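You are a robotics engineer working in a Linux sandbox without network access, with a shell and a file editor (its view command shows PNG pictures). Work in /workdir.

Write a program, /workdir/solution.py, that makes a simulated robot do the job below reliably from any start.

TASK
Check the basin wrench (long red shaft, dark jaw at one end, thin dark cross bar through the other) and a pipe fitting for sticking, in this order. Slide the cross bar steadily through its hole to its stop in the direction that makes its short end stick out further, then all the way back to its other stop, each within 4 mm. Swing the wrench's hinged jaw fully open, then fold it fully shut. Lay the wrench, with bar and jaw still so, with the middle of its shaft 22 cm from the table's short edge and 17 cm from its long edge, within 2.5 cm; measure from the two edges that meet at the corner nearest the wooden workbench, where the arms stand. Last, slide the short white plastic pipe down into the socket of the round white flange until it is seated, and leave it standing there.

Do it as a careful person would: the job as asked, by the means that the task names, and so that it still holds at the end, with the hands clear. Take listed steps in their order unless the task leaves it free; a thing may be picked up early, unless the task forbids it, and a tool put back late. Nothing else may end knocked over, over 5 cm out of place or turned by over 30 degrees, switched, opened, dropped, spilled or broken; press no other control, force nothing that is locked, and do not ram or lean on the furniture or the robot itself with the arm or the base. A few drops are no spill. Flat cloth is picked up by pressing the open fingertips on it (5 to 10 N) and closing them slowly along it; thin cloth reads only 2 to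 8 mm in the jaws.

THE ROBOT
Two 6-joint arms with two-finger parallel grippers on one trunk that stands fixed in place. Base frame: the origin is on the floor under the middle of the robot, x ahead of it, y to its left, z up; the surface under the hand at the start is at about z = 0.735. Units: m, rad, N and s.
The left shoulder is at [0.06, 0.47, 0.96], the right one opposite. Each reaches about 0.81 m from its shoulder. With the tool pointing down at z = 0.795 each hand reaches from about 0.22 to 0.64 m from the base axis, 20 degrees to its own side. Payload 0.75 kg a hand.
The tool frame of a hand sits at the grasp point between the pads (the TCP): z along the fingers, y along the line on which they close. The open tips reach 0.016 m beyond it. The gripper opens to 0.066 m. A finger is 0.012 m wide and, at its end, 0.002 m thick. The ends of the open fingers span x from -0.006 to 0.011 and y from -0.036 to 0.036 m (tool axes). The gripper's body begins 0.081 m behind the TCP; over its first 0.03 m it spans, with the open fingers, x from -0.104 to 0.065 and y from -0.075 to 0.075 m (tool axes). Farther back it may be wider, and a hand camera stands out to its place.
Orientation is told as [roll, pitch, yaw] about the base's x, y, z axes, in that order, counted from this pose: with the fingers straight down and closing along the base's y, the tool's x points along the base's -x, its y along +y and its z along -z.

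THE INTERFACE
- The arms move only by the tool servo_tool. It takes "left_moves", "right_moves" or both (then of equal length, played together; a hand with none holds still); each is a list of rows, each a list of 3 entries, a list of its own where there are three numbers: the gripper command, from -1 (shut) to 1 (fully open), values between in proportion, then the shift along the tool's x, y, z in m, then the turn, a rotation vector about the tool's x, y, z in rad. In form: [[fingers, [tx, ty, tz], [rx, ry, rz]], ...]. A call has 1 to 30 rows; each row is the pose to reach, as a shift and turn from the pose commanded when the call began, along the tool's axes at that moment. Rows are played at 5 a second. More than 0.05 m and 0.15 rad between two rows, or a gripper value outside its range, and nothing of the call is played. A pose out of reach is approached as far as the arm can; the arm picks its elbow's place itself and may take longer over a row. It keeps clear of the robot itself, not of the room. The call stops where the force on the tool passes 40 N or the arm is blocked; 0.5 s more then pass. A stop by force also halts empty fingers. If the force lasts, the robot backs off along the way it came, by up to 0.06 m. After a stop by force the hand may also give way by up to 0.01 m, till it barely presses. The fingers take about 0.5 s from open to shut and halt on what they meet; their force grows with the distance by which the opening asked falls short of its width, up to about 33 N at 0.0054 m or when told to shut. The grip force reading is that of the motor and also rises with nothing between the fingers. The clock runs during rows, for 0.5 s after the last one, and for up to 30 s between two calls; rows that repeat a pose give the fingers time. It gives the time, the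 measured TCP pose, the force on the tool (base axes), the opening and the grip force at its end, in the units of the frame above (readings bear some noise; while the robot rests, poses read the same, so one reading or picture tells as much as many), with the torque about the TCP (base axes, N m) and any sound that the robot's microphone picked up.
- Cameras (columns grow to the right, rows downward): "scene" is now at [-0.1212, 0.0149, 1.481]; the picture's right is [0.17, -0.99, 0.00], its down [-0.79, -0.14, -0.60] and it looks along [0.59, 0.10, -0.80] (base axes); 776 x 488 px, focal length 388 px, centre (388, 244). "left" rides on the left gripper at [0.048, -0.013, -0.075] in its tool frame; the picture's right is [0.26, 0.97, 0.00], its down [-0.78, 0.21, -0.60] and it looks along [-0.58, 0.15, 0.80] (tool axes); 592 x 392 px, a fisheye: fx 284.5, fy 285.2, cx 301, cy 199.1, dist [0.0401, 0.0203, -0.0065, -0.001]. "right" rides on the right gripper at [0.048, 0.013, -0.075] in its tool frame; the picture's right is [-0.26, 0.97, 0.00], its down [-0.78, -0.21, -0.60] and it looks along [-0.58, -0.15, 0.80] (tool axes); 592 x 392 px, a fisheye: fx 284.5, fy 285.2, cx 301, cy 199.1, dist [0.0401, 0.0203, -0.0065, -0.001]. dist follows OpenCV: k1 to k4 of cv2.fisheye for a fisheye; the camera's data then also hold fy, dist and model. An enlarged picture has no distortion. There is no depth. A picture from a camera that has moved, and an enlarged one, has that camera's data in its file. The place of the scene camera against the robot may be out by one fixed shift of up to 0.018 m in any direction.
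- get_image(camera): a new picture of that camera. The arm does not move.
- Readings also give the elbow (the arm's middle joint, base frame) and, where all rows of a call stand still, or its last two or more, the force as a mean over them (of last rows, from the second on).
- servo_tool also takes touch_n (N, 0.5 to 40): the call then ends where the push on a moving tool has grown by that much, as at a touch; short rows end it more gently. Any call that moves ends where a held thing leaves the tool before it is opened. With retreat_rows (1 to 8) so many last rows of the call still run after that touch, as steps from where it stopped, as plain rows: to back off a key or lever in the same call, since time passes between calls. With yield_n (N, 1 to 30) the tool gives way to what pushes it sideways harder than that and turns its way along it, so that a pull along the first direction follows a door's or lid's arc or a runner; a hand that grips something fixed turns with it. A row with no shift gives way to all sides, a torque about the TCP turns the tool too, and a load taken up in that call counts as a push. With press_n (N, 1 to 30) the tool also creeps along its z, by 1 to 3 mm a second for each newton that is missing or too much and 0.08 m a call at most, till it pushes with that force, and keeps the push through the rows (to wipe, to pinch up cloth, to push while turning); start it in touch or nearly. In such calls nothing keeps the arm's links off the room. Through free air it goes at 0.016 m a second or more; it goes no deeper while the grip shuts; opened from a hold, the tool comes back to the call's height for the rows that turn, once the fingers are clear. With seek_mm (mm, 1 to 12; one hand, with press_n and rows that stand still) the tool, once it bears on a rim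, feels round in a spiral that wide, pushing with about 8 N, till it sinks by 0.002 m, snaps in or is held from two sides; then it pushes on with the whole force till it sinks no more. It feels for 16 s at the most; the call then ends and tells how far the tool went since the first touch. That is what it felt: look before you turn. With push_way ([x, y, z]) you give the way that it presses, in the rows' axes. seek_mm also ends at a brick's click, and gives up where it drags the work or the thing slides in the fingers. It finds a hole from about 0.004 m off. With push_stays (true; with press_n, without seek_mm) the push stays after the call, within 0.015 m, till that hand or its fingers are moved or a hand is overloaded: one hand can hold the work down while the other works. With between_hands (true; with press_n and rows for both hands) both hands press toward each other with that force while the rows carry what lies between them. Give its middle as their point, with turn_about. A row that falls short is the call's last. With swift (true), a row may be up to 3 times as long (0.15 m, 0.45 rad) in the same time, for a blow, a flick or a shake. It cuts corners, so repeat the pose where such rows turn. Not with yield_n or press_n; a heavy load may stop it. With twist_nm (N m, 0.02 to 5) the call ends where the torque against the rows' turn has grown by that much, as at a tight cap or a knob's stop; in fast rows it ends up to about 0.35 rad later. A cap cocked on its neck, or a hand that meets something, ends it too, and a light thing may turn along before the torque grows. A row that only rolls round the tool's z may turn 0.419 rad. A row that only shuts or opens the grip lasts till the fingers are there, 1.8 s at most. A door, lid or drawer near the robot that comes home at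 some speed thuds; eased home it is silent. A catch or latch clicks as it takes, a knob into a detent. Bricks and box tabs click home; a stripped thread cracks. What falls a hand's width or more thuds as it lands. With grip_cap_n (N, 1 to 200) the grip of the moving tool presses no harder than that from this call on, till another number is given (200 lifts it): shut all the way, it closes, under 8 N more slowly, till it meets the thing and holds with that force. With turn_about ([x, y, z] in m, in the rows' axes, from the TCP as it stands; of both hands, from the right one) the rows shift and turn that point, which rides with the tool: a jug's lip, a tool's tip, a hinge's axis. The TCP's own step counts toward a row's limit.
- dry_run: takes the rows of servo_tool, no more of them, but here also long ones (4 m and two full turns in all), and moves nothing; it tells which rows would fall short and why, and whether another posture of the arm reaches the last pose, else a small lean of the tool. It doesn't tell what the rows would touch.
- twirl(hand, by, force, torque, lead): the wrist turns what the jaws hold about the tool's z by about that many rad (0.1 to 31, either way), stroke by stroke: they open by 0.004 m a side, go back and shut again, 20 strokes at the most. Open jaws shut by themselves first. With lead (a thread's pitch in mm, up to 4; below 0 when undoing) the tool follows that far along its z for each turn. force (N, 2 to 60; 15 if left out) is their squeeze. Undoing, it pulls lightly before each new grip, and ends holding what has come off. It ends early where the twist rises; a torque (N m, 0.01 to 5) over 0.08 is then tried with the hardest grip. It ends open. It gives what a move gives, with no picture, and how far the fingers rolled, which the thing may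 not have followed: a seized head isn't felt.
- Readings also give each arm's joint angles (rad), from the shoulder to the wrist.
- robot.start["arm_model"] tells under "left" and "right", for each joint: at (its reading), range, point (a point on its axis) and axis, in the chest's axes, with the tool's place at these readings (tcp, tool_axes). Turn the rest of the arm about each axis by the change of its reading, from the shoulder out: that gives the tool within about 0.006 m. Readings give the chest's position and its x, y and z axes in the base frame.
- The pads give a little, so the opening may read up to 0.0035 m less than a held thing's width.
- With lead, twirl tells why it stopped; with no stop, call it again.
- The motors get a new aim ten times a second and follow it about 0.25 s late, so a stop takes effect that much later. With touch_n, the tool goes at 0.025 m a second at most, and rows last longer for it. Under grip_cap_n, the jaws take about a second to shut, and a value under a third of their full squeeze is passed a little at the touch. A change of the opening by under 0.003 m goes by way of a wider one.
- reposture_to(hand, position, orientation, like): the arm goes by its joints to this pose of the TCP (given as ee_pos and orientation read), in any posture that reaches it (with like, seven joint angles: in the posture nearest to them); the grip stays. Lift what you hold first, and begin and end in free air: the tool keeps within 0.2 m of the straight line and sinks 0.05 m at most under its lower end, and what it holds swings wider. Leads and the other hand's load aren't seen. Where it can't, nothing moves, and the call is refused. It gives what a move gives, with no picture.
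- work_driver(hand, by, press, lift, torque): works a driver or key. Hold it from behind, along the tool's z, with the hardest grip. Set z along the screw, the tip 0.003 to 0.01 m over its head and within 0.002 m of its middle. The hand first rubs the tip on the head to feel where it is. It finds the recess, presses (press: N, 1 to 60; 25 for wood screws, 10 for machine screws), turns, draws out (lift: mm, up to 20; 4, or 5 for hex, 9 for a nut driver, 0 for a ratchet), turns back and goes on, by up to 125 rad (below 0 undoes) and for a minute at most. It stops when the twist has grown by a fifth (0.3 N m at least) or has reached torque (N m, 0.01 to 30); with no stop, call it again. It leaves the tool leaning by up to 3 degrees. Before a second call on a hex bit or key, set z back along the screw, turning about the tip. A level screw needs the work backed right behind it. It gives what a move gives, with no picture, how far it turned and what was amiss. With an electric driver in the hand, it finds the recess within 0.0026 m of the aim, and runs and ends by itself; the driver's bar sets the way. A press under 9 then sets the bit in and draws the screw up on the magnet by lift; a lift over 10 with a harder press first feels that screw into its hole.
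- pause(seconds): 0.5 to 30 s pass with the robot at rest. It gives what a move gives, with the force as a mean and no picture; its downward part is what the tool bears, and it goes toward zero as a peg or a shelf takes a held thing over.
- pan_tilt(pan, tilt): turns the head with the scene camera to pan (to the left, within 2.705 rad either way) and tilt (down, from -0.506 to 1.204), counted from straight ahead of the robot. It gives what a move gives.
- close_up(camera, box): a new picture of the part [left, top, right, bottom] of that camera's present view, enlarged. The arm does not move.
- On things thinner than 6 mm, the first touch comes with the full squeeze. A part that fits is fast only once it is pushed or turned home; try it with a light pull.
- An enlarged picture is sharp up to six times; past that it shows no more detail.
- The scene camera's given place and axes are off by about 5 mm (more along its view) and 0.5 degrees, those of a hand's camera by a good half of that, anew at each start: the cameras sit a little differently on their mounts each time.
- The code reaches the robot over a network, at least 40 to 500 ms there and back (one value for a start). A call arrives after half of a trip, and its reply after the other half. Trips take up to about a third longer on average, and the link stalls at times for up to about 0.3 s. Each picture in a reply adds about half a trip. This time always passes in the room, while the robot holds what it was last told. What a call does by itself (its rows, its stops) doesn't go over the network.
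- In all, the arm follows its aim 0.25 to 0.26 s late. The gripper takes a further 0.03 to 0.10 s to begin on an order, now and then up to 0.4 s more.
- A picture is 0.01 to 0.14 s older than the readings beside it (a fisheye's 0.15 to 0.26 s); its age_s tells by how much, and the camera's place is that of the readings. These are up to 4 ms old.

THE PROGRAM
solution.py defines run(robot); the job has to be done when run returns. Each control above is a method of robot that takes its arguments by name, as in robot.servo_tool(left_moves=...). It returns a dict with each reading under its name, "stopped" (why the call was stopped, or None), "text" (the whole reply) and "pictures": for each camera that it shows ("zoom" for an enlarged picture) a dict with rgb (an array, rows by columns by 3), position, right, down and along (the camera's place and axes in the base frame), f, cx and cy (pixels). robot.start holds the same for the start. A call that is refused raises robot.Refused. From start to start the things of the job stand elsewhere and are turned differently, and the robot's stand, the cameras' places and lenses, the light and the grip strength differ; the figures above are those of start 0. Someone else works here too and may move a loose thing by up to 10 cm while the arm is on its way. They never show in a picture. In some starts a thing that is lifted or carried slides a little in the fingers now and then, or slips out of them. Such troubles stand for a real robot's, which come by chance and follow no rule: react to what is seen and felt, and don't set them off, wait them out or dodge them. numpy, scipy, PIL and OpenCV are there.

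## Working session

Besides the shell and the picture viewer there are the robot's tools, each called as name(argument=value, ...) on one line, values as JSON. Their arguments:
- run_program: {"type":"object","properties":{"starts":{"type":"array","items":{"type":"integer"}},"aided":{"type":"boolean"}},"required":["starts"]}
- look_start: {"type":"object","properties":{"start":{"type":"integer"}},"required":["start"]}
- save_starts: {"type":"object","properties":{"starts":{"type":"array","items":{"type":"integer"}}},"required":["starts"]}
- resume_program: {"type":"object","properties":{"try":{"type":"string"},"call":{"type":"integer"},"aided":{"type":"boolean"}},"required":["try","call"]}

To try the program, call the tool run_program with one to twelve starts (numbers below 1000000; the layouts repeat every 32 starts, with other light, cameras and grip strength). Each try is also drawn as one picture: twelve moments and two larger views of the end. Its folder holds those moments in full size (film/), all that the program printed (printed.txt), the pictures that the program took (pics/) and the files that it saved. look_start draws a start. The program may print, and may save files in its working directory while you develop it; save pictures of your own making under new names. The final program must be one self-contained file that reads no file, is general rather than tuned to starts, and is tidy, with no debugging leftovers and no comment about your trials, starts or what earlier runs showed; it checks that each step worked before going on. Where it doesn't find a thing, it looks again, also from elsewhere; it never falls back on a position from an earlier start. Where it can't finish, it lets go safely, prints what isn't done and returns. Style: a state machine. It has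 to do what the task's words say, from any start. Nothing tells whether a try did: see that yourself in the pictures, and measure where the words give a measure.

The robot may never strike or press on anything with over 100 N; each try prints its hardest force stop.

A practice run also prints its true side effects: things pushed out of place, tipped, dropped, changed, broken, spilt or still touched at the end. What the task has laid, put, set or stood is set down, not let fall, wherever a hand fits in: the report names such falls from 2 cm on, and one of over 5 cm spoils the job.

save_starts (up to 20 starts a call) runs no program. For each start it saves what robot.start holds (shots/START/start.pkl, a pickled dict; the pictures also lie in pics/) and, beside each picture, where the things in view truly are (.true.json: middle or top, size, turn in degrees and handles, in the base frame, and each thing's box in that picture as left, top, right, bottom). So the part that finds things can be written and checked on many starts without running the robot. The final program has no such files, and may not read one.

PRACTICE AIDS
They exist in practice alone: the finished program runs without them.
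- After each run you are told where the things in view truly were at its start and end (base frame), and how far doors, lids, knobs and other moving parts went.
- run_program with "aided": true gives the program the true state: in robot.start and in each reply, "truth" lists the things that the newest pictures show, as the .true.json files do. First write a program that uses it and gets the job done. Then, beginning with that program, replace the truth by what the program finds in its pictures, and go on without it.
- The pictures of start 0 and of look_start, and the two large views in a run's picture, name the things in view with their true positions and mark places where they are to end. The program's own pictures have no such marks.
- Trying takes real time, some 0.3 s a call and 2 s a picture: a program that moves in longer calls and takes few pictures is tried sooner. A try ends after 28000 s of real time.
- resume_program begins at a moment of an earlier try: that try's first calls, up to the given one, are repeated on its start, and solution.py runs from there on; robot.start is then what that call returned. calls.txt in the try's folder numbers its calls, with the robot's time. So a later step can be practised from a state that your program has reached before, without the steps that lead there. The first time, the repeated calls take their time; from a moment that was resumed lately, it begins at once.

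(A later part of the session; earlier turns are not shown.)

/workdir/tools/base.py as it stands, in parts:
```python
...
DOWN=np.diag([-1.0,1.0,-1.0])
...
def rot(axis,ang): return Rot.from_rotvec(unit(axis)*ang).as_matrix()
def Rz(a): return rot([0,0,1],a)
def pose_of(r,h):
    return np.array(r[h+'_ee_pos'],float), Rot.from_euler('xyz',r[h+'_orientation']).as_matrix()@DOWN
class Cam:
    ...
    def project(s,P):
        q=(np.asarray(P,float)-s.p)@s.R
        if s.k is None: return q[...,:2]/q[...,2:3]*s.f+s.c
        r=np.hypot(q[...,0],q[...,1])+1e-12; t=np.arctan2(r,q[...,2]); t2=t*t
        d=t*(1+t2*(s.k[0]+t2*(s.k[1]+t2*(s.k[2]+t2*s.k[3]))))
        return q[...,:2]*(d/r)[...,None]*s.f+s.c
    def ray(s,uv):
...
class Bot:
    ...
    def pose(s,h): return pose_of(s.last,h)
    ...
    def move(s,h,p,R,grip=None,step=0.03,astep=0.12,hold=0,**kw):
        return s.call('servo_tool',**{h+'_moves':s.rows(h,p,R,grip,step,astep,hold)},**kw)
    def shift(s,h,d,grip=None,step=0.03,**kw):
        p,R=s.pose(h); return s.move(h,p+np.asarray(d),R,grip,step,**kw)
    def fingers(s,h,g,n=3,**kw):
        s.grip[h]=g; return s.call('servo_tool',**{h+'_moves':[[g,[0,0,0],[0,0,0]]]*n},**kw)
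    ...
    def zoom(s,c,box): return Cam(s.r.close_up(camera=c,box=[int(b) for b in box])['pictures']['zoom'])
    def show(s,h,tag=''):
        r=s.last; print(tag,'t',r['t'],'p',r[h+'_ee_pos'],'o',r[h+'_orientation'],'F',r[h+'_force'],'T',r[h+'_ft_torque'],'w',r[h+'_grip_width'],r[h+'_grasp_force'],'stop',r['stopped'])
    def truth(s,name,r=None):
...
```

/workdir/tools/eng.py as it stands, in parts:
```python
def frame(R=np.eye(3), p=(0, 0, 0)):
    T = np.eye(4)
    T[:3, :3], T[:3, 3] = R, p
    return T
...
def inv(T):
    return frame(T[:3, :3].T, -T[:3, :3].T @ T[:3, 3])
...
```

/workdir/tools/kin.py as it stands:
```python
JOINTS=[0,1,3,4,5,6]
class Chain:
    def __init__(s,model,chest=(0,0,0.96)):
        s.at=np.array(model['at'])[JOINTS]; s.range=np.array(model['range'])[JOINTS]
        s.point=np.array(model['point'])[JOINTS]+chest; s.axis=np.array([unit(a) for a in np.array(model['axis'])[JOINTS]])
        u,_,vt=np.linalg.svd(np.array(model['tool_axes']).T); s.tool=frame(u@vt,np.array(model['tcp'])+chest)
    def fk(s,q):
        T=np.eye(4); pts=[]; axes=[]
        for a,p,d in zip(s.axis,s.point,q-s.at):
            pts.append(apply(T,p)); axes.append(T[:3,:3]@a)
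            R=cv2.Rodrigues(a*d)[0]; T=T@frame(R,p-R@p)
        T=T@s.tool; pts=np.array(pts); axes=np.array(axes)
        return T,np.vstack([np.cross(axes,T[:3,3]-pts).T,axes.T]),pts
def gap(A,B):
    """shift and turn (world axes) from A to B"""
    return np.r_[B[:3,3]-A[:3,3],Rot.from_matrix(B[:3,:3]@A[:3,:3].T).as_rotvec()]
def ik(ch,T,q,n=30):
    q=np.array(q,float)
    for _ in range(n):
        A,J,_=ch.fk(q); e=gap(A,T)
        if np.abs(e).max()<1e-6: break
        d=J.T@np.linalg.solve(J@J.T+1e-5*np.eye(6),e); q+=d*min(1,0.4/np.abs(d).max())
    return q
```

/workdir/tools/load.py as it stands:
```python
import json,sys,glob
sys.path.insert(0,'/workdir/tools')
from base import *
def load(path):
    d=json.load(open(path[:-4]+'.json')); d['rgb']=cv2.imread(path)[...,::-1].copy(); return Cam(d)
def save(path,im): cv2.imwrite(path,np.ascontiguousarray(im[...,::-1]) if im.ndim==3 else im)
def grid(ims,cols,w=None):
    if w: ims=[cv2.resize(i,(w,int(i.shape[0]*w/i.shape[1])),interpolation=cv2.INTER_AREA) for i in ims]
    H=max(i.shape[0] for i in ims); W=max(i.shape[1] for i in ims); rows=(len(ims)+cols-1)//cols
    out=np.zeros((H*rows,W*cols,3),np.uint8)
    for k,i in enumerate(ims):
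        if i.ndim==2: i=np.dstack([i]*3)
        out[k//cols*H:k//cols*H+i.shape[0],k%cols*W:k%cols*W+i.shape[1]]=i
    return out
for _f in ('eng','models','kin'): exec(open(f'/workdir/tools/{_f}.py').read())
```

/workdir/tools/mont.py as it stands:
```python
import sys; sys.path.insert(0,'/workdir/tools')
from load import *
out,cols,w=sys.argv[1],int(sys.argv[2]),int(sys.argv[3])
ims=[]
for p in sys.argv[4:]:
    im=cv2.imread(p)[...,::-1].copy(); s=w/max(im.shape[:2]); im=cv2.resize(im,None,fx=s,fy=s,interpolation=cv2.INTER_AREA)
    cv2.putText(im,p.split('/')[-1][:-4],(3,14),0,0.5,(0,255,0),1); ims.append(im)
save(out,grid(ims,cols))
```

```bash
cd /workdir; cat > scratch/a3.py <<'E'
import sys,pickle,time; sys.path.insert(0,'/workdir/tools')
from load import *
np.set_printoptions(suppress=True,linewidth=200)
D=pickle.load(open(f'runs/009_start4/log.pkl','rb')); L=D['log']; qp=None
for k,e in enumerate(L[:32]):
    h=e['h']; ch=Chain(D['model'][h]); r=e['r']; q=np.array(r[h+'_joint angles'])[JOINTS]; J=ch.fk(q)[1]
    F=np.array(r.get(h+'_mean force',r[h+'_force'])); T=np.array(r[h+'_ft_torque'])
    dq=e['qc']-(qp if qp is not None else e['qc']); qp=e['qc']
    print(f"{e['tag']:6s}",''.join('+' if d>1e-6 else '-' if d<-1e-6 else '0' for d in dq),'qc-q',((e['qc']-q)*1000).round().astype(int),'tau',(J.T@np.r_[F,T]).round(2),'F',F.round(0),T)
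for run in ('009_start4','009_start9'):
  D=pickle.load(open(f'runs/{run}/log.pkl','rb')); L=D['log']
  for k in range(0,len(L),32):
    h=L[k]['h']; lag=[(e['qc']-np.array(e['r'][h+'_joint angles'])[JOINTS])*[1,1,-1,1,1,1]*1000 for e in L[k:k+32]]
    print(h[0],'fwd',lag[1].round().astype(int),'back',lag[2].round().astype(int),'fwd',lag[3].round().astype(int),'26s',lag[6].round().astype(int),'steps',lag[20].round().astype(int),'repo',lag[31].round().astype(int))
E
python3 scratch/a3.py
```

```text
repo   000000 qc-q [ 2 -2 -1  1 -2  1] tau [-0.19 -2.56 -2.15 -0.1  -0.2  -0.03] F [ 2. -2.  6.] [ 0.21  0.21 -0.03]
big5   ++-+++ qc-q [  3  -3 -15   5   6   2] tau [ 0.03  1.23  4.84 -0.29  2.64 -0.05] F [-9. 12.  0.] [-0.18 -0.35 -0.04]
big10  --+--- qc-q [ -2 -39   2  -3  -5  -3] tau [ 0.42  0.51 -4.35  0.21 -2.91  0.09] F [ 11. -12.  -4.] [0.19 0.3  0.11]
big4   ++-+++ qc-q [  3  -3 -15   9   9   3] tau [ 0.29  1.65  5.39 -0.21  2.85 -0.08] F [-10.  12.  -1.] [-0.19 -0.34 -0.07]
pause  000000 qc-q [  1  -5 -12   9   7   2] tau [-0.01  1.11  4.74 -0.29  2.64 -0.09] F [-9. 12.  0.] [-0.19 -0.3  -0.08]
pause  000000 qc-q [ 1 -6 -8  7  6  2] tau [-0.01  0.62  3.48 -0.26  2.03 -0.07] F [-7.  9.  1.] [-0.11 -0.24 -0.07]
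pause  000000 qc-q [ -1 -10  -7   7   4   2] tau [-0.02 -0.1   1.43 -0.13  1.02 -0.04] F [-3.  4.  1.] [-0.01 -0.08 -0.04]
step   --+--- qc-q [ -1 -15  -2   2  -1  -2] tau [ 0.09 -0.84 -0.92  0.02 -0.45  0.  ] F [ 1. -1.  1.] [-0.14 -0.18  0.01]
step   --+--- qc-q [ -2 -20   3  -1  -6  -5] tau [ 0.01 -1.11 -2.36  0.22 -1.1   0.07] F [ 4. -5.  1.] [0.03 0.16 0.07]
step   --+--- qc-q [ -2 -25  -4  -1   1  -1] tau [-0.1  -1.16 -4.13  0.21 -2.16  0.09] F [  8. -10.   0.] [0.22 0.31 0.08]
step   --+--- qc-q [  0 -30  -1  -4  -4   1] tau [ 0.08 -0.8  -3.36  0.28 -1.98  0.06] F [ 6. -8. -1.] [-0.03  0.14  0.07]
step   --+--- qc-q [  0 -33  -1  -8  -4   1] tau [ 0.7  -0.42 -4.54  0.52 -2.74  0.09] F [  9. -13.  -2.] [0.25 0.31 0.08]
step   --+--- qc-q [ -3 -38   1   0  -4   0] tau [ 0.36 -0.18 -4.25  0.34 -2.66  0.06] F [  9. -12.  -3.] [0.21 0.3  0.06]
step   --+--- qc-q [ -1 -43   6  -5  -9   0] tau [ 0.13  0.64 -3.19  0.24 -2.48  0.07] F [  8. -10.  -4.] [-0.01  0.1   0.08]
step   --+--- qc-q [ -3 -43   4  -2  -3  -5] tau [ 0.04 -0.17 -5.3   0.19 -3.38  0.06] F [ 12. -14.  -4.] [0.22 0.3  0.06]
step   --+--- qc-q [ -4 -43   2   0   1  -3] tau [ 0.35  0.04 -4.74  0.34 -3.08  0.09] F [ 11. -13.  -4.] [0.21 0.31 0.09]
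step   --+--- qc-q [  0 -43   3  -5  -4   0] tau [ 0.17  0.66 -4.51  0.3  -3.4   0.11] F [ 11. -13.  -6.] [-0.04  0.1   0.12]
step   --+--- qc-q [ -4 -41  -1  -3  -1  -3] tau [ 0.65 -0.   -4.99  0.42 -3.21  0.05] F [ 11. -14.  -4.] [0.2  0.33 0.05]
step   --+--- qc-q [ -3 -39  -1  -1   0   1] tau [ 0.17  1.02 -2.26  0.23 -2.16  0.04] F [ 6. -7. -5.] [-0.25 -0.06  0.05]
step   --+--- qc-q [ -5 -42   4   3  -7  -4] tau [ 0.17  0.27 -4.62  0.14 -3.2   0.01] F [ 11. -12.  -4.] [0.08 0.19 0.02]
step   --+--- qc-q [ -1 -43   4  -2  -7   1] tau [ 0.58  0.22 -4.74  0.11 -3.24 -0.02] F [ 11. -13.  -4.] [ 0.22  0.06 -0.02]
rand   +---++ qc-q [  3 -40 -14  -5   5   6] tau [-0.13  3.91  2.53  0.16 -0.15  0.04] F [-1.  1. -9.] [-0.36 -0.16  0.02]
rand   -++++- qc-q [-1  1 -4  6 -1 -7] tau [-0.2  -2.24 -2.11 -0.16 -0.23 -0.05] F [ 3. -2.  5.] [ 0.33  0.18 -0.07]
rand   +-+-++ qc-q [  3 -39   1  -5   1   8] tau [-0.18 -0.07 -4.64 -0.08 -3.24  0.01] F [ 11. -12.  -3.] [-0.09  0.01  0.01]
rand   -+---+ qc-q [ -1  -2 -15   0  -7   3] tau [ 0.29  0.95  4.85  0.12  3.3  -0.02] F [-11.  10.   1.] [0.34 0.2  0.  ]
rand   +-++++ qc-q [  0 -12   0   6   1   0] tau [-0.35 -1.67 -2.81 -0.24 -1.09 -0.11] F [ 5. -4.  3.] [ 0.16  0.06 -0.12]
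rand   ++---- qc-q [  0 -11 -12  -3  -3  -4] tau [-0.45  1.57  4.65 -0.12  2.84  0.04] F [-8. 10. -0.] [0.18 0.29 0.03]
rand   -++-++ qc-q [-3 -2  2 -2  1  4] tau [ 0.3  -2.26 -2.01  0.24 -0.45  0.04] F [ 1. -2.  5.] [-0.1   0.04  0.05]
rand   +--+-+ qc-q [  2 -39 -16   6  -2   4] tau [-0.03  3.26  1.92 -0.23  0.25 -0.1 ] F [ 1. -0. -7.] [ 0.32  0.17 -0.11]
rand   -++-+- qc-q [-2 -6  5 -5 -2  2] tau [ 0.23 -1.15 -0.25  0.25  0.06  0.1 ] F [-2.  1.  2.] [-0.3  -0.22  0.1 ]
rand   +--+-- qc-q [  2 -42  -9   5  -7   0] tau [-0.3   3.37  2.27 -0.31  0.46 -0.06] F [ 0.  1. -7.] [ 0.35  0.18 -0.07]
repo   +++-++ qc-q [ 2  0 -4 -2 12  3] tau [-0.42 -1.64 -1.51 -0.03 -0.6   0.03] F [ 2. -0.  3.] [-0.32 -0.13  0.03]
l fwd [ 3 -3 15  5  6  2] back [ -2 -39  -2  -3  -5  -3] fwd [ 3 -3 15  9  9  3] 26s [ -1 -10   7   7   4   2] steps [ -1 -43  -4  -2  -7   1] repo [ 2  0  4 -2 12  3]
l fwd [ 4  0 14  9  1 -7] back [ -4 -37  -6 -12 -13   3] fwd [  2   0  14 -14   2  23] 26s [-1 -7  4  3 -3 -1] steps [ -1 -37  -2   5  -7 -10] repo [ -2 -34  15  13  -3  -4]
l fwd [ 2  1 11  4  2  5] back [ -3 -27  -4  -4  -6   0] fwd [ 4  1 14  8 11  3] 26s [ 4 -8  4  1  2  3] steps [  0 -26   0  -3  -2   1] repo [ -2 -28  12  -7  -2   2]
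r fwd [ 4 -3 10  3 -1  0] back [ -3 -44  -5  -3 -10  -7] fwd [ 4  1 17  3  7  3] 26s [ 0 -6 10  0  4  2] steps [  0 -42   1  -4  -3   3] repo [  6 -14  -3  -9   0   3]
r fwd [ 4  1 12  4 -5  0] back [ -6 -39  -1  -7  -2   3] fwd [ 4  1 12  6 -1  4] 26s [ 1 -8  5  3 -5  4] steps [  1 -38   0  25  -8 -22] repo [  5 -12  -2  11  -5 -19]
r fwd [ 6  4 14 -1  8 10] back [ -8 -30  -3   1  -2  -7] fwd [ 4  4 14  1  6  5] 26s [ 0 -5  4  1 -1 -1] steps [ -3 -29   0  -1  -3  -3] repo [ 5 -4 12 -5  2  2]
l fwd [ 3 -1 15  2  6  2] back [ -2 -37  -2  -5  -6  -1] fwd [ 3  1 17  7  6  3] 26s [-1 -6  8  5  0  0] steps [ -3 -40  -2  -2  -7  -4] repo [ 4 -4 -1 -2  5  4]
l fwd [  1   2  19 -17   4  16] back [ -4 -37  -3  -6  -4   3] fwd [  6  -5  21  18  15 -10] 26s [  2 -10  12   3   6  -1] steps [ -6 -31   0  -3 -12   6] repo [ -3 -31  13   4  -9   5]
l fwd [ 2  2 11  4  0 -2] back [ -4 -29  -6  -6 -10  -5] fwd [ 6 -3 11  1  5  6] 26s [ 4 -8  6 -1  4  5] steps [ -2 -26  -3   2  -5  -1] repo [ -4 -28  10  -5  -6  -3]
r fwd [ 3 -5 12  2  2  2] back [ -6 -41  -3  -5  -6  -7] fwd [ 1  2 12  9  0  0] 26s [-3 -5  5  5 -3 -2] steps [ -5 -42  -6  -2  -9  -6] repo [  2 -11  -4  -1   0  -8]
r fwd [ 2 -3 14 -5  2  7] back [ -2 -34   2  -3  -2  -3] fwd [ 1 -5 12  0  4  0] 26s [ -3 -10   2 -16  -6  13] steps [ -6 -38  -5 -14 -10   6] repo [  2 -12  -6 -18  -7  14]
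r fwd [ 7  2 12  6 -2  5] back [ -4 -22  -2  -6  -7  -5] fwd [-1  6 21  6 10 -4] 26s [-7 -1 10  2  4 -8] steps [ -5 -26   0   0  -4  -6] repo [ 5 -2 11 -3 -1  2]
```

```bash
cd /workdir; cat > scratch/e4.py <<'E'
import pickle
def run(robot):
    b=Bot(robot); log=[]
    b.move('right',[0.3,-0.55,1.05],DOWN,step=0.045)
    for h,sg in (('left',1),('right',-1)):
        R=Rz(0.8)@rot([0,1,0],0.2)@DOWN
        b.move(h,[0.37,sg*0.02+0.05,0.82],R,hold=2)
        for g in (1,0,-1):
            b.fingers(h,g,5)
            for box in ([150,60,450,260],[0,0,592,392]):
                z=robot.close_up(camera=h,box=box)['pictures']['zoom']
                log.append(dict(h=h,r={k:v for k,v in b.last.items() if k not in('pictures','truth')},z=z))
        b.fingers(h,1,3)
        if h=='left' and robot.start['head pan, tilt'][0]<0.1:
            sc=Cam(robot.start['pictures']['scene'])
            for R in (Rz(1.57)@rot([1,0,0],-0.7)@DOWN,rot([0,1,0],0.6)@DOWN):
                b.move(h,[0.33,0.12,0.9],R,hold=2); p,R=b.pose(h); uv=sc.project(p-R[:,2]*0.09); b.zoom('scene',[uv[0]-80,uv[1]-80,uv[0]+80,uv[1]+80]); b.show(h)
        b.shift(h,[0,0,0.1]); b.move(h,[0.3,sg*0.55,1.05],DOWN,step=0.045)
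    pickle.dump(dict(log=log,model=robot.start['arm_model'],start=robot.start),open('log.pkl','wb'))
E
cat tools/base.py tools/eng.py tools/kin.py scratch/e4.py > solution.py
```

```text
(no output)
```

run_program(starts=[9,24])

```text
start 9: the program ran to its end; ended at 46 s after 31 calls; force stops 0; side effects: none; picture: runs/010_start9/film.png
truly, at the start (base frame, m): wrench cross bar middle [0.279, 0.003, 0.744], slid to 0.008 (shut 0.0, open 0.03); wrench jaw middle [0.498, 0.17, 0.746], turned to 0.2 degrees (shut 0.0, open 60.0); basin wrench middle [0.39, 0.075, 0.745], turned 46.0 degrees; white pipe stub middle [0.387, -0.086, 0.746], turned -31.0 degrees; socket flange middle [0.495, -0.028, 0.751], turned 36.0 degrees; bagged supply tube middle [0.379, 0.251, 0.745], turned 43.0 degrees; brad box middle [0.604, 0.317, 0.746], turned 108.0 degrees; solder spool middle [0.681, 0.29, 0.756], turned 5.0 degrees; large roller wheel middle [0.537, 0.104, 0.747], turned to 0.7 degrees (shut 0.0, open 360.0); rubber eraser block middle [0.552, -0.177, 0.747], turned 35.0 degrees; torpedo level middle [0.683, 0.198, 0.747], turned 136.0 degrees; square key middle [0.58, -0.175, 0.742], turned -56.0 degrees; rubber stopper middle [0.574, -0.202, 0.746], turned 45.0 degrees; spline roller middle [0.625, 0.099, 0.747], turned -3.0 degrees; carpenter pencil middle [0.604, -0.139, 0.741], turned 27.0 degrees; brass slug middle [0.6, -0.157, 0.741], turned 45.0 degrees
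truly, at the end (base frame, m): wrench cross bar middle [0.279, 0.003, 0.744], slid to 0.008 (shut 0.0, open 0.03); wrench jaw middle [0.498, 0.17, 0.746], turned to 0.2 degrees (shut 0.0, open 60.0); basin wrench middle [0.39, 0.075, 0.745], turned 46.0 degrees; white pipe stub middle [0.387, -0.086, 0.746], turned -31.0 degrees; socket flange middle [0.495, -0.028, 0.751], turned 36.0 degrees; bagged supply tube middle [0.379, 0.251, 0.745], turned 43.0 degrees
truly, parts that move: wrench cross bar slides from 0 (shut) to 30 (open) mm: 8 at the start, 8 to 8 on the way, 8 at the end; wrench jaw turns from 0 (shut) to 60 (open) degrees: 0.2 at the start, 0.2 to 0.2 on the way, 0.2 at the end; large roller wheel turns from 0 (shut) to 360 (open) degrees: 0.7 at the start, 0.7 to 0.7 on the way, 0.7 at the end; small roller wheel turns from 0 (shut) to 360 (open) degrees: 0.4 at the start, 0.4 to 0.4 on the way, 0.4 at the end
 t 18.1 p [0.3414, 0.1138, 0.8782] o [-0.573, -0.023, 1.449] F [6.9, -12.0, -6.3] T [-0.3, 0.07, -0.13] w 0.0655 0.1 stop None
 t 22.6 p [0.3277, 0.1213, 0.9119] o [-0.014, 0.588, -0.011] F [-14.5, 12.9, -1.9] T [-0.2, -0.28, 0.17] w 0.0655 0.1 stop None

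start 24: the program ran to its end; ended at 40 s after 27 calls; force stops 0; side effects: none; picture: runs/010_start24/film.png
truly, at the start (base frame, m): wrench cross bar middle [0.318, 0.072, 0.744], slid to 0.008 (shut 0.0, open 0.03); wrench jaw middle [0.537, 0.238, 0.746], turned to 0.1 degrees (shut 0.0, open 60.0); basin wrench middle [0.429, 0.143, 0.745], turned 46.0 degrees; white pipe stub middle [0.451, -0.12, 0.746], turned -146.0 degrees; socket flange middle [0.46, 0.031, 0.751], turned -84.0 degrees; bagged supply tube middle [0.379, 0.251, 0.745], turned 43.0 degrees; large roller wheel middle [0.537, 0.104, 0.747], turned to 0.7 degrees (shut 0.0, open 360.0); rubber eraser block middle [0.552, -0.177, 0.747], turned 35.0 degrees; square key middle [0.58, -0.175, 0.742], turned -56.0 degrees; midget wrench pouch middle [0.622, 0.021, 0.738], turned 44.0 degrees; carpenter pencil middle [0.604, -0.139, 0.741], turned 27.0 degrees; rubber stopper middle [0.574, -0.202, 0.746], turned 45.0 degrees; steel coupler middle [0.604, -0.177, 0.744], turned 45.0 degrees; spline roller middle [0.625, 0.099, 0.747], turned -3.0 degrees; rubber washer middle [0.623, -0.156, 0.74], turned 45.0 degrees; large socket middle [0.636, -0.143, 0.748], turned 45.0 degrees
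truly, at the end (base frame, m): wrench cross bar middle [0.318, 0.072, 0.744], slid to 0.008 (shut 0.0, open 0.03); wrench jaw middle [0.537, 0.238, 0.746], turned to 0.1 degrees (shut 0.0, open 60.0); basin wrench middle [0.429, 0.143, 0.745], turned 46.0 degrees; white pipe stub middle [0.451, -0.12, 0.746], turned -146.0 degrees; socket flange middle [0.46, 0.031, 0.751], turned -84.0 degrees; bagged supply tube middle [0.379, 0.251, 0.745], turned 43.0 degrees
truly, parts that move: wrench cross bar slides from 0 (shut) to 30 (open) mm: 8 at the start, 8 to 8 on the way, 8 at the end; wrench jaw turns from 0 (shut) to 60 (open) degrees: 0.1 at the start, 0.1 to 0.1 on the way, 0.1 at the end; large roller wheel turns from 0 (shut) to 360 (open) degrees: 0.7 at the start, 0.7 to 0.7 on the way, 0.7 at the end; small roller wheel turns from 0 (shut) to 360 (open) degrees: 0.4 at the start, 0.4 to 0.4 on the way, 0.4 at the end
```

```bash
cd /workdir; P=runs/010_start9/pics; F=($(ls $P/*zoom.png)); python3 tools/mont.py scratch/a.png 3 592 ${F[0]} ${F[2]} ${F[4]} ${F[1]} ${F[6]} ${F[7]}; python3 - <<'E'
import sys,pickle; sys.path.insert(0,'/workdir/tools')
from load import *
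np.set_printoptions(suppress=True,linewidth=200)
for s in range(8):
    d=pickle.load(open(f'shots/{s}/start.pkl','rb')); o=''
    for h in ('left','right'):
        c=Cam(d['pictures'][h]); m=inv(Chain(d['arm_model'][h]).tool)@frame(c.R,c.p); o+=f' {(m[:3,3]*1000).round(1)} {m[:3,2].round(3)} {c.f} {c.c}'
    print(o,d['pictures']['scene']['f'])
E
```

```text
 [ 47.9 -12.9 -75.1] [-0.577  0.152  0.802] [284.5 285.2] [301.  199.1] [ 48.9  12.9 -74.1] [-0.577 -0.154  0.802] [284.5 285.2] [301.  199.1] 387.8
 [ 48.5 -12.2 -75.1] [-0.576  0.153  0.803] [284.5 285.2] [301.  199.1] [ 47.3  12.7 -74. ] [-0.576 -0.153  0.803] [284.5 285.2] [301.  199.1] 299.8
 [ 48.5 -12.3 -75. ] [-0.578  0.152  0.802] [284.5 285.2] [301.  199.1] [ 47.7  12.5 -74. ] [-0.577 -0.153  0.802] [284.5 285.2] [301.  199.1] 352.3
 [ 48.2 -12.1 -75. ] [-0.577  0.153  0.802] [284.5 285.2] [301.  199.1] [ 48.   11.9 -73.8] [-0.578 -0.153  0.802] [284.5 285.2] [301.  199.1] 342.4
 [ 48.2 -12.4 -75.1] [-0.578  0.153  0.802] [284.5 285.2] [301.  199.1] [ 47.7  12.5 -74.1] [-0.578 -0.153  0.802] [284.5 285.2] [301.  199.1] 348.8
 [ 47.7 -13.1 -75.1] [-0.576  0.153  0.803] [284.5 285.2] [301.  199.1] [ 48.9  12.6 -74. ] [-0.576 -0.153  0.803] [284.5 285.2] [301.  199.1] 393.9
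 [ 48.6 -12.2 -75.2] [-0.576  0.152  0.803] [284.5 285.2] [301.  199.1] [ 47.4  12.3 -74.1] [-0.576 -0.153  0.803] [284.5 285.2] [301.  199.1] 334.2
 [ 49.  -12.4 -75.1] [-0.576  0.154  0.803] [284.5 285.2] [301.  199.1] [ 47.3  13.2 -74. ] [-0.576 -0.152  0.803] [284.5 285.2] [301.  199.1] 326.2
```

View /workdir/scratch/a.png

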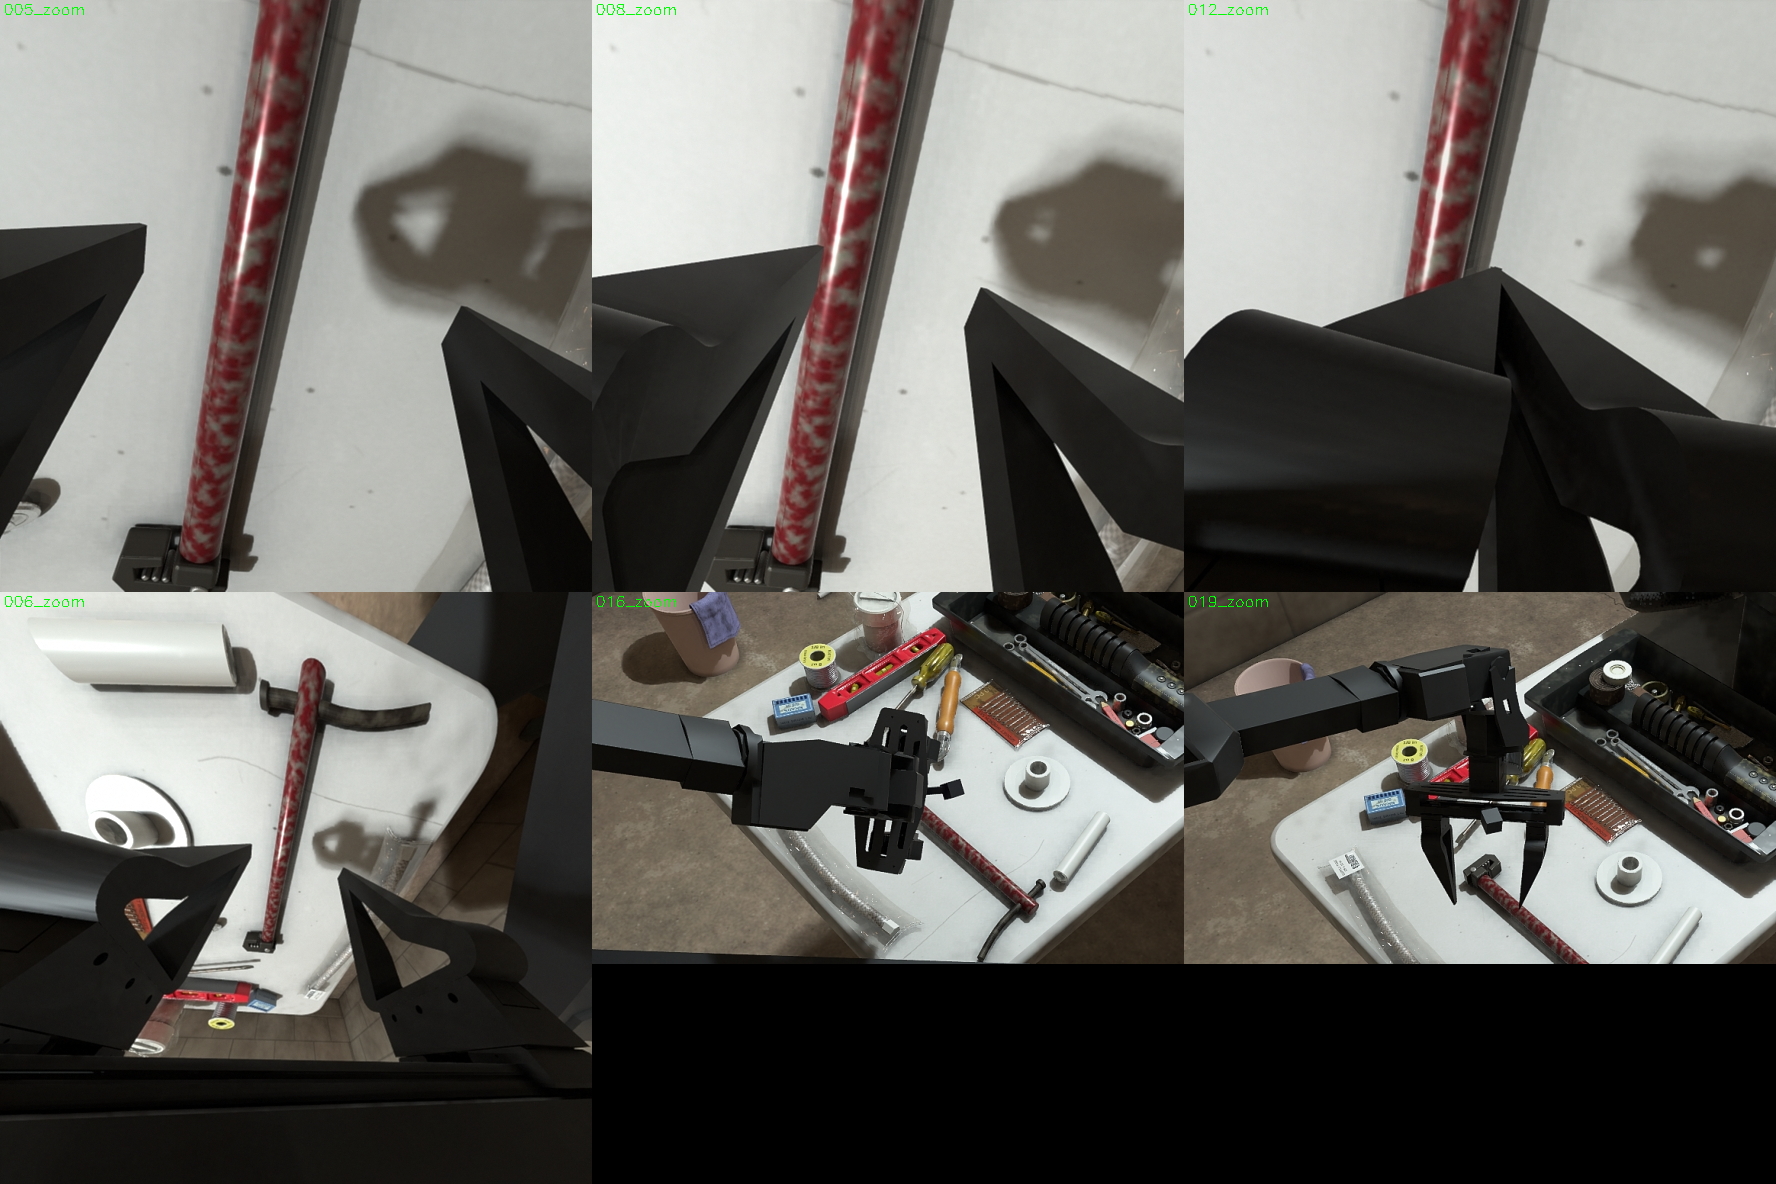

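```bash
cd /workdir; cat > scratch/g1.py <<'E'
import sys,pickle; sys.path.insert(0,'/workdir/tools')
from load import *
np.set_printoptions(suppress=True,linewidth=200)
D=pickle.load(open('runs/010_start9/log.pkl','rb')); L=D['log']
def tc(e):
    c=Cam(e['z']); p,R=pose_of(e['r'],e['h']); c.p=R.T@(c.p-p); c.R=R.T@c.R; return c
C=[tc(e) for e in L]; W=[e['r'][e['h']+'_grip_width'] for e in L]; print(W)
def tri(name,obs):
    A=np.zeros((3,3)); b=np.zeros(3); rays=[]
    for i,s,uv in obs:
        d=C[i].ray(uv)*[1,s,1]; o=C[i].p*[1,s,1]-[0,W[i]/2,0]; M=np.eye(3)-np.outer(d,d); A+=M; b+=M@o; rays.append((o,M))
    x=np.linalg.solve(A,b); print(name,(x*1000).round(1),[round(np.linalg.norm(M@(x-o))*1000,1) for o,M in rays])
tri('tipA left',[(0,-1,(146,226)),(2,-1,(230,248)),(4,-1,(318,269))])
tri('tipA right',[(0,1,(462,307)),(2,1,(389,288)),(4,1,(318,269))])
tri('tipB right',[(0,1,(442,344)),(2,1,(373,328))])
tri('tipB both',[(0,1,(442,344)),(0,-1,(143,272))])
tri('tipA both',[(0,1,(462,307)),(0,-1,(146,226))])
tri('hole',[(0,1,(482,381)),(2,1,(401,363))])
ims=[]
for i in (1,3,5):
    im=L[i]['z']['rgb'].astype(np.float32); im=(255*(im/255)**0.5).astype(np.uint8).copy()
    for k in range(0,592,50): cv2.line(im,(k,0),(k,591),(0,160,255),1); cv2.line(im,(0,k),(591,k),(0,160,255),1); cv2.putText(im,str(k),(k,212),0,0.4,(255,0,0)); cv2.putText(im,str(k),(2,k),0,0.4,(255,0,0))
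    ims.append(im[200:520])
save('scratch/a.png',cv2.resize(grid(ims,1),None,fx=1.5,fy=1.5))
E
python3 scratch/g1.py
```

```text
[0.066, 0.066, 0.0332, 0.0332, 0.0001, 0.0001, 0.066, 0.066, 0.033, 0.033, 0.0001, 0.0001]
tipA left [12.3 -0.6 12.2] [np.float64(0.3), np.float64(0.4), np.float64(0.2)]
tipA right [ 9.5  1.6 18.4] [np.float64(0.2), np.float64(0.2), np.float64(0.2)]
tipB right [-0.1  1.1 17.2] [np.float64(0.0), np.float64(0.0)]
tipB both [ 1.7 -0.4 14.5] [np.float64(0.2), np.float64(0.2)]
tipA both [11.3 -0.3 14.4] [np.float64(0.3), np.float64(0.3)]
hole [ 3.9  2.7 -1.3] [np.float64(0.1), np.float64(0.1)]
```

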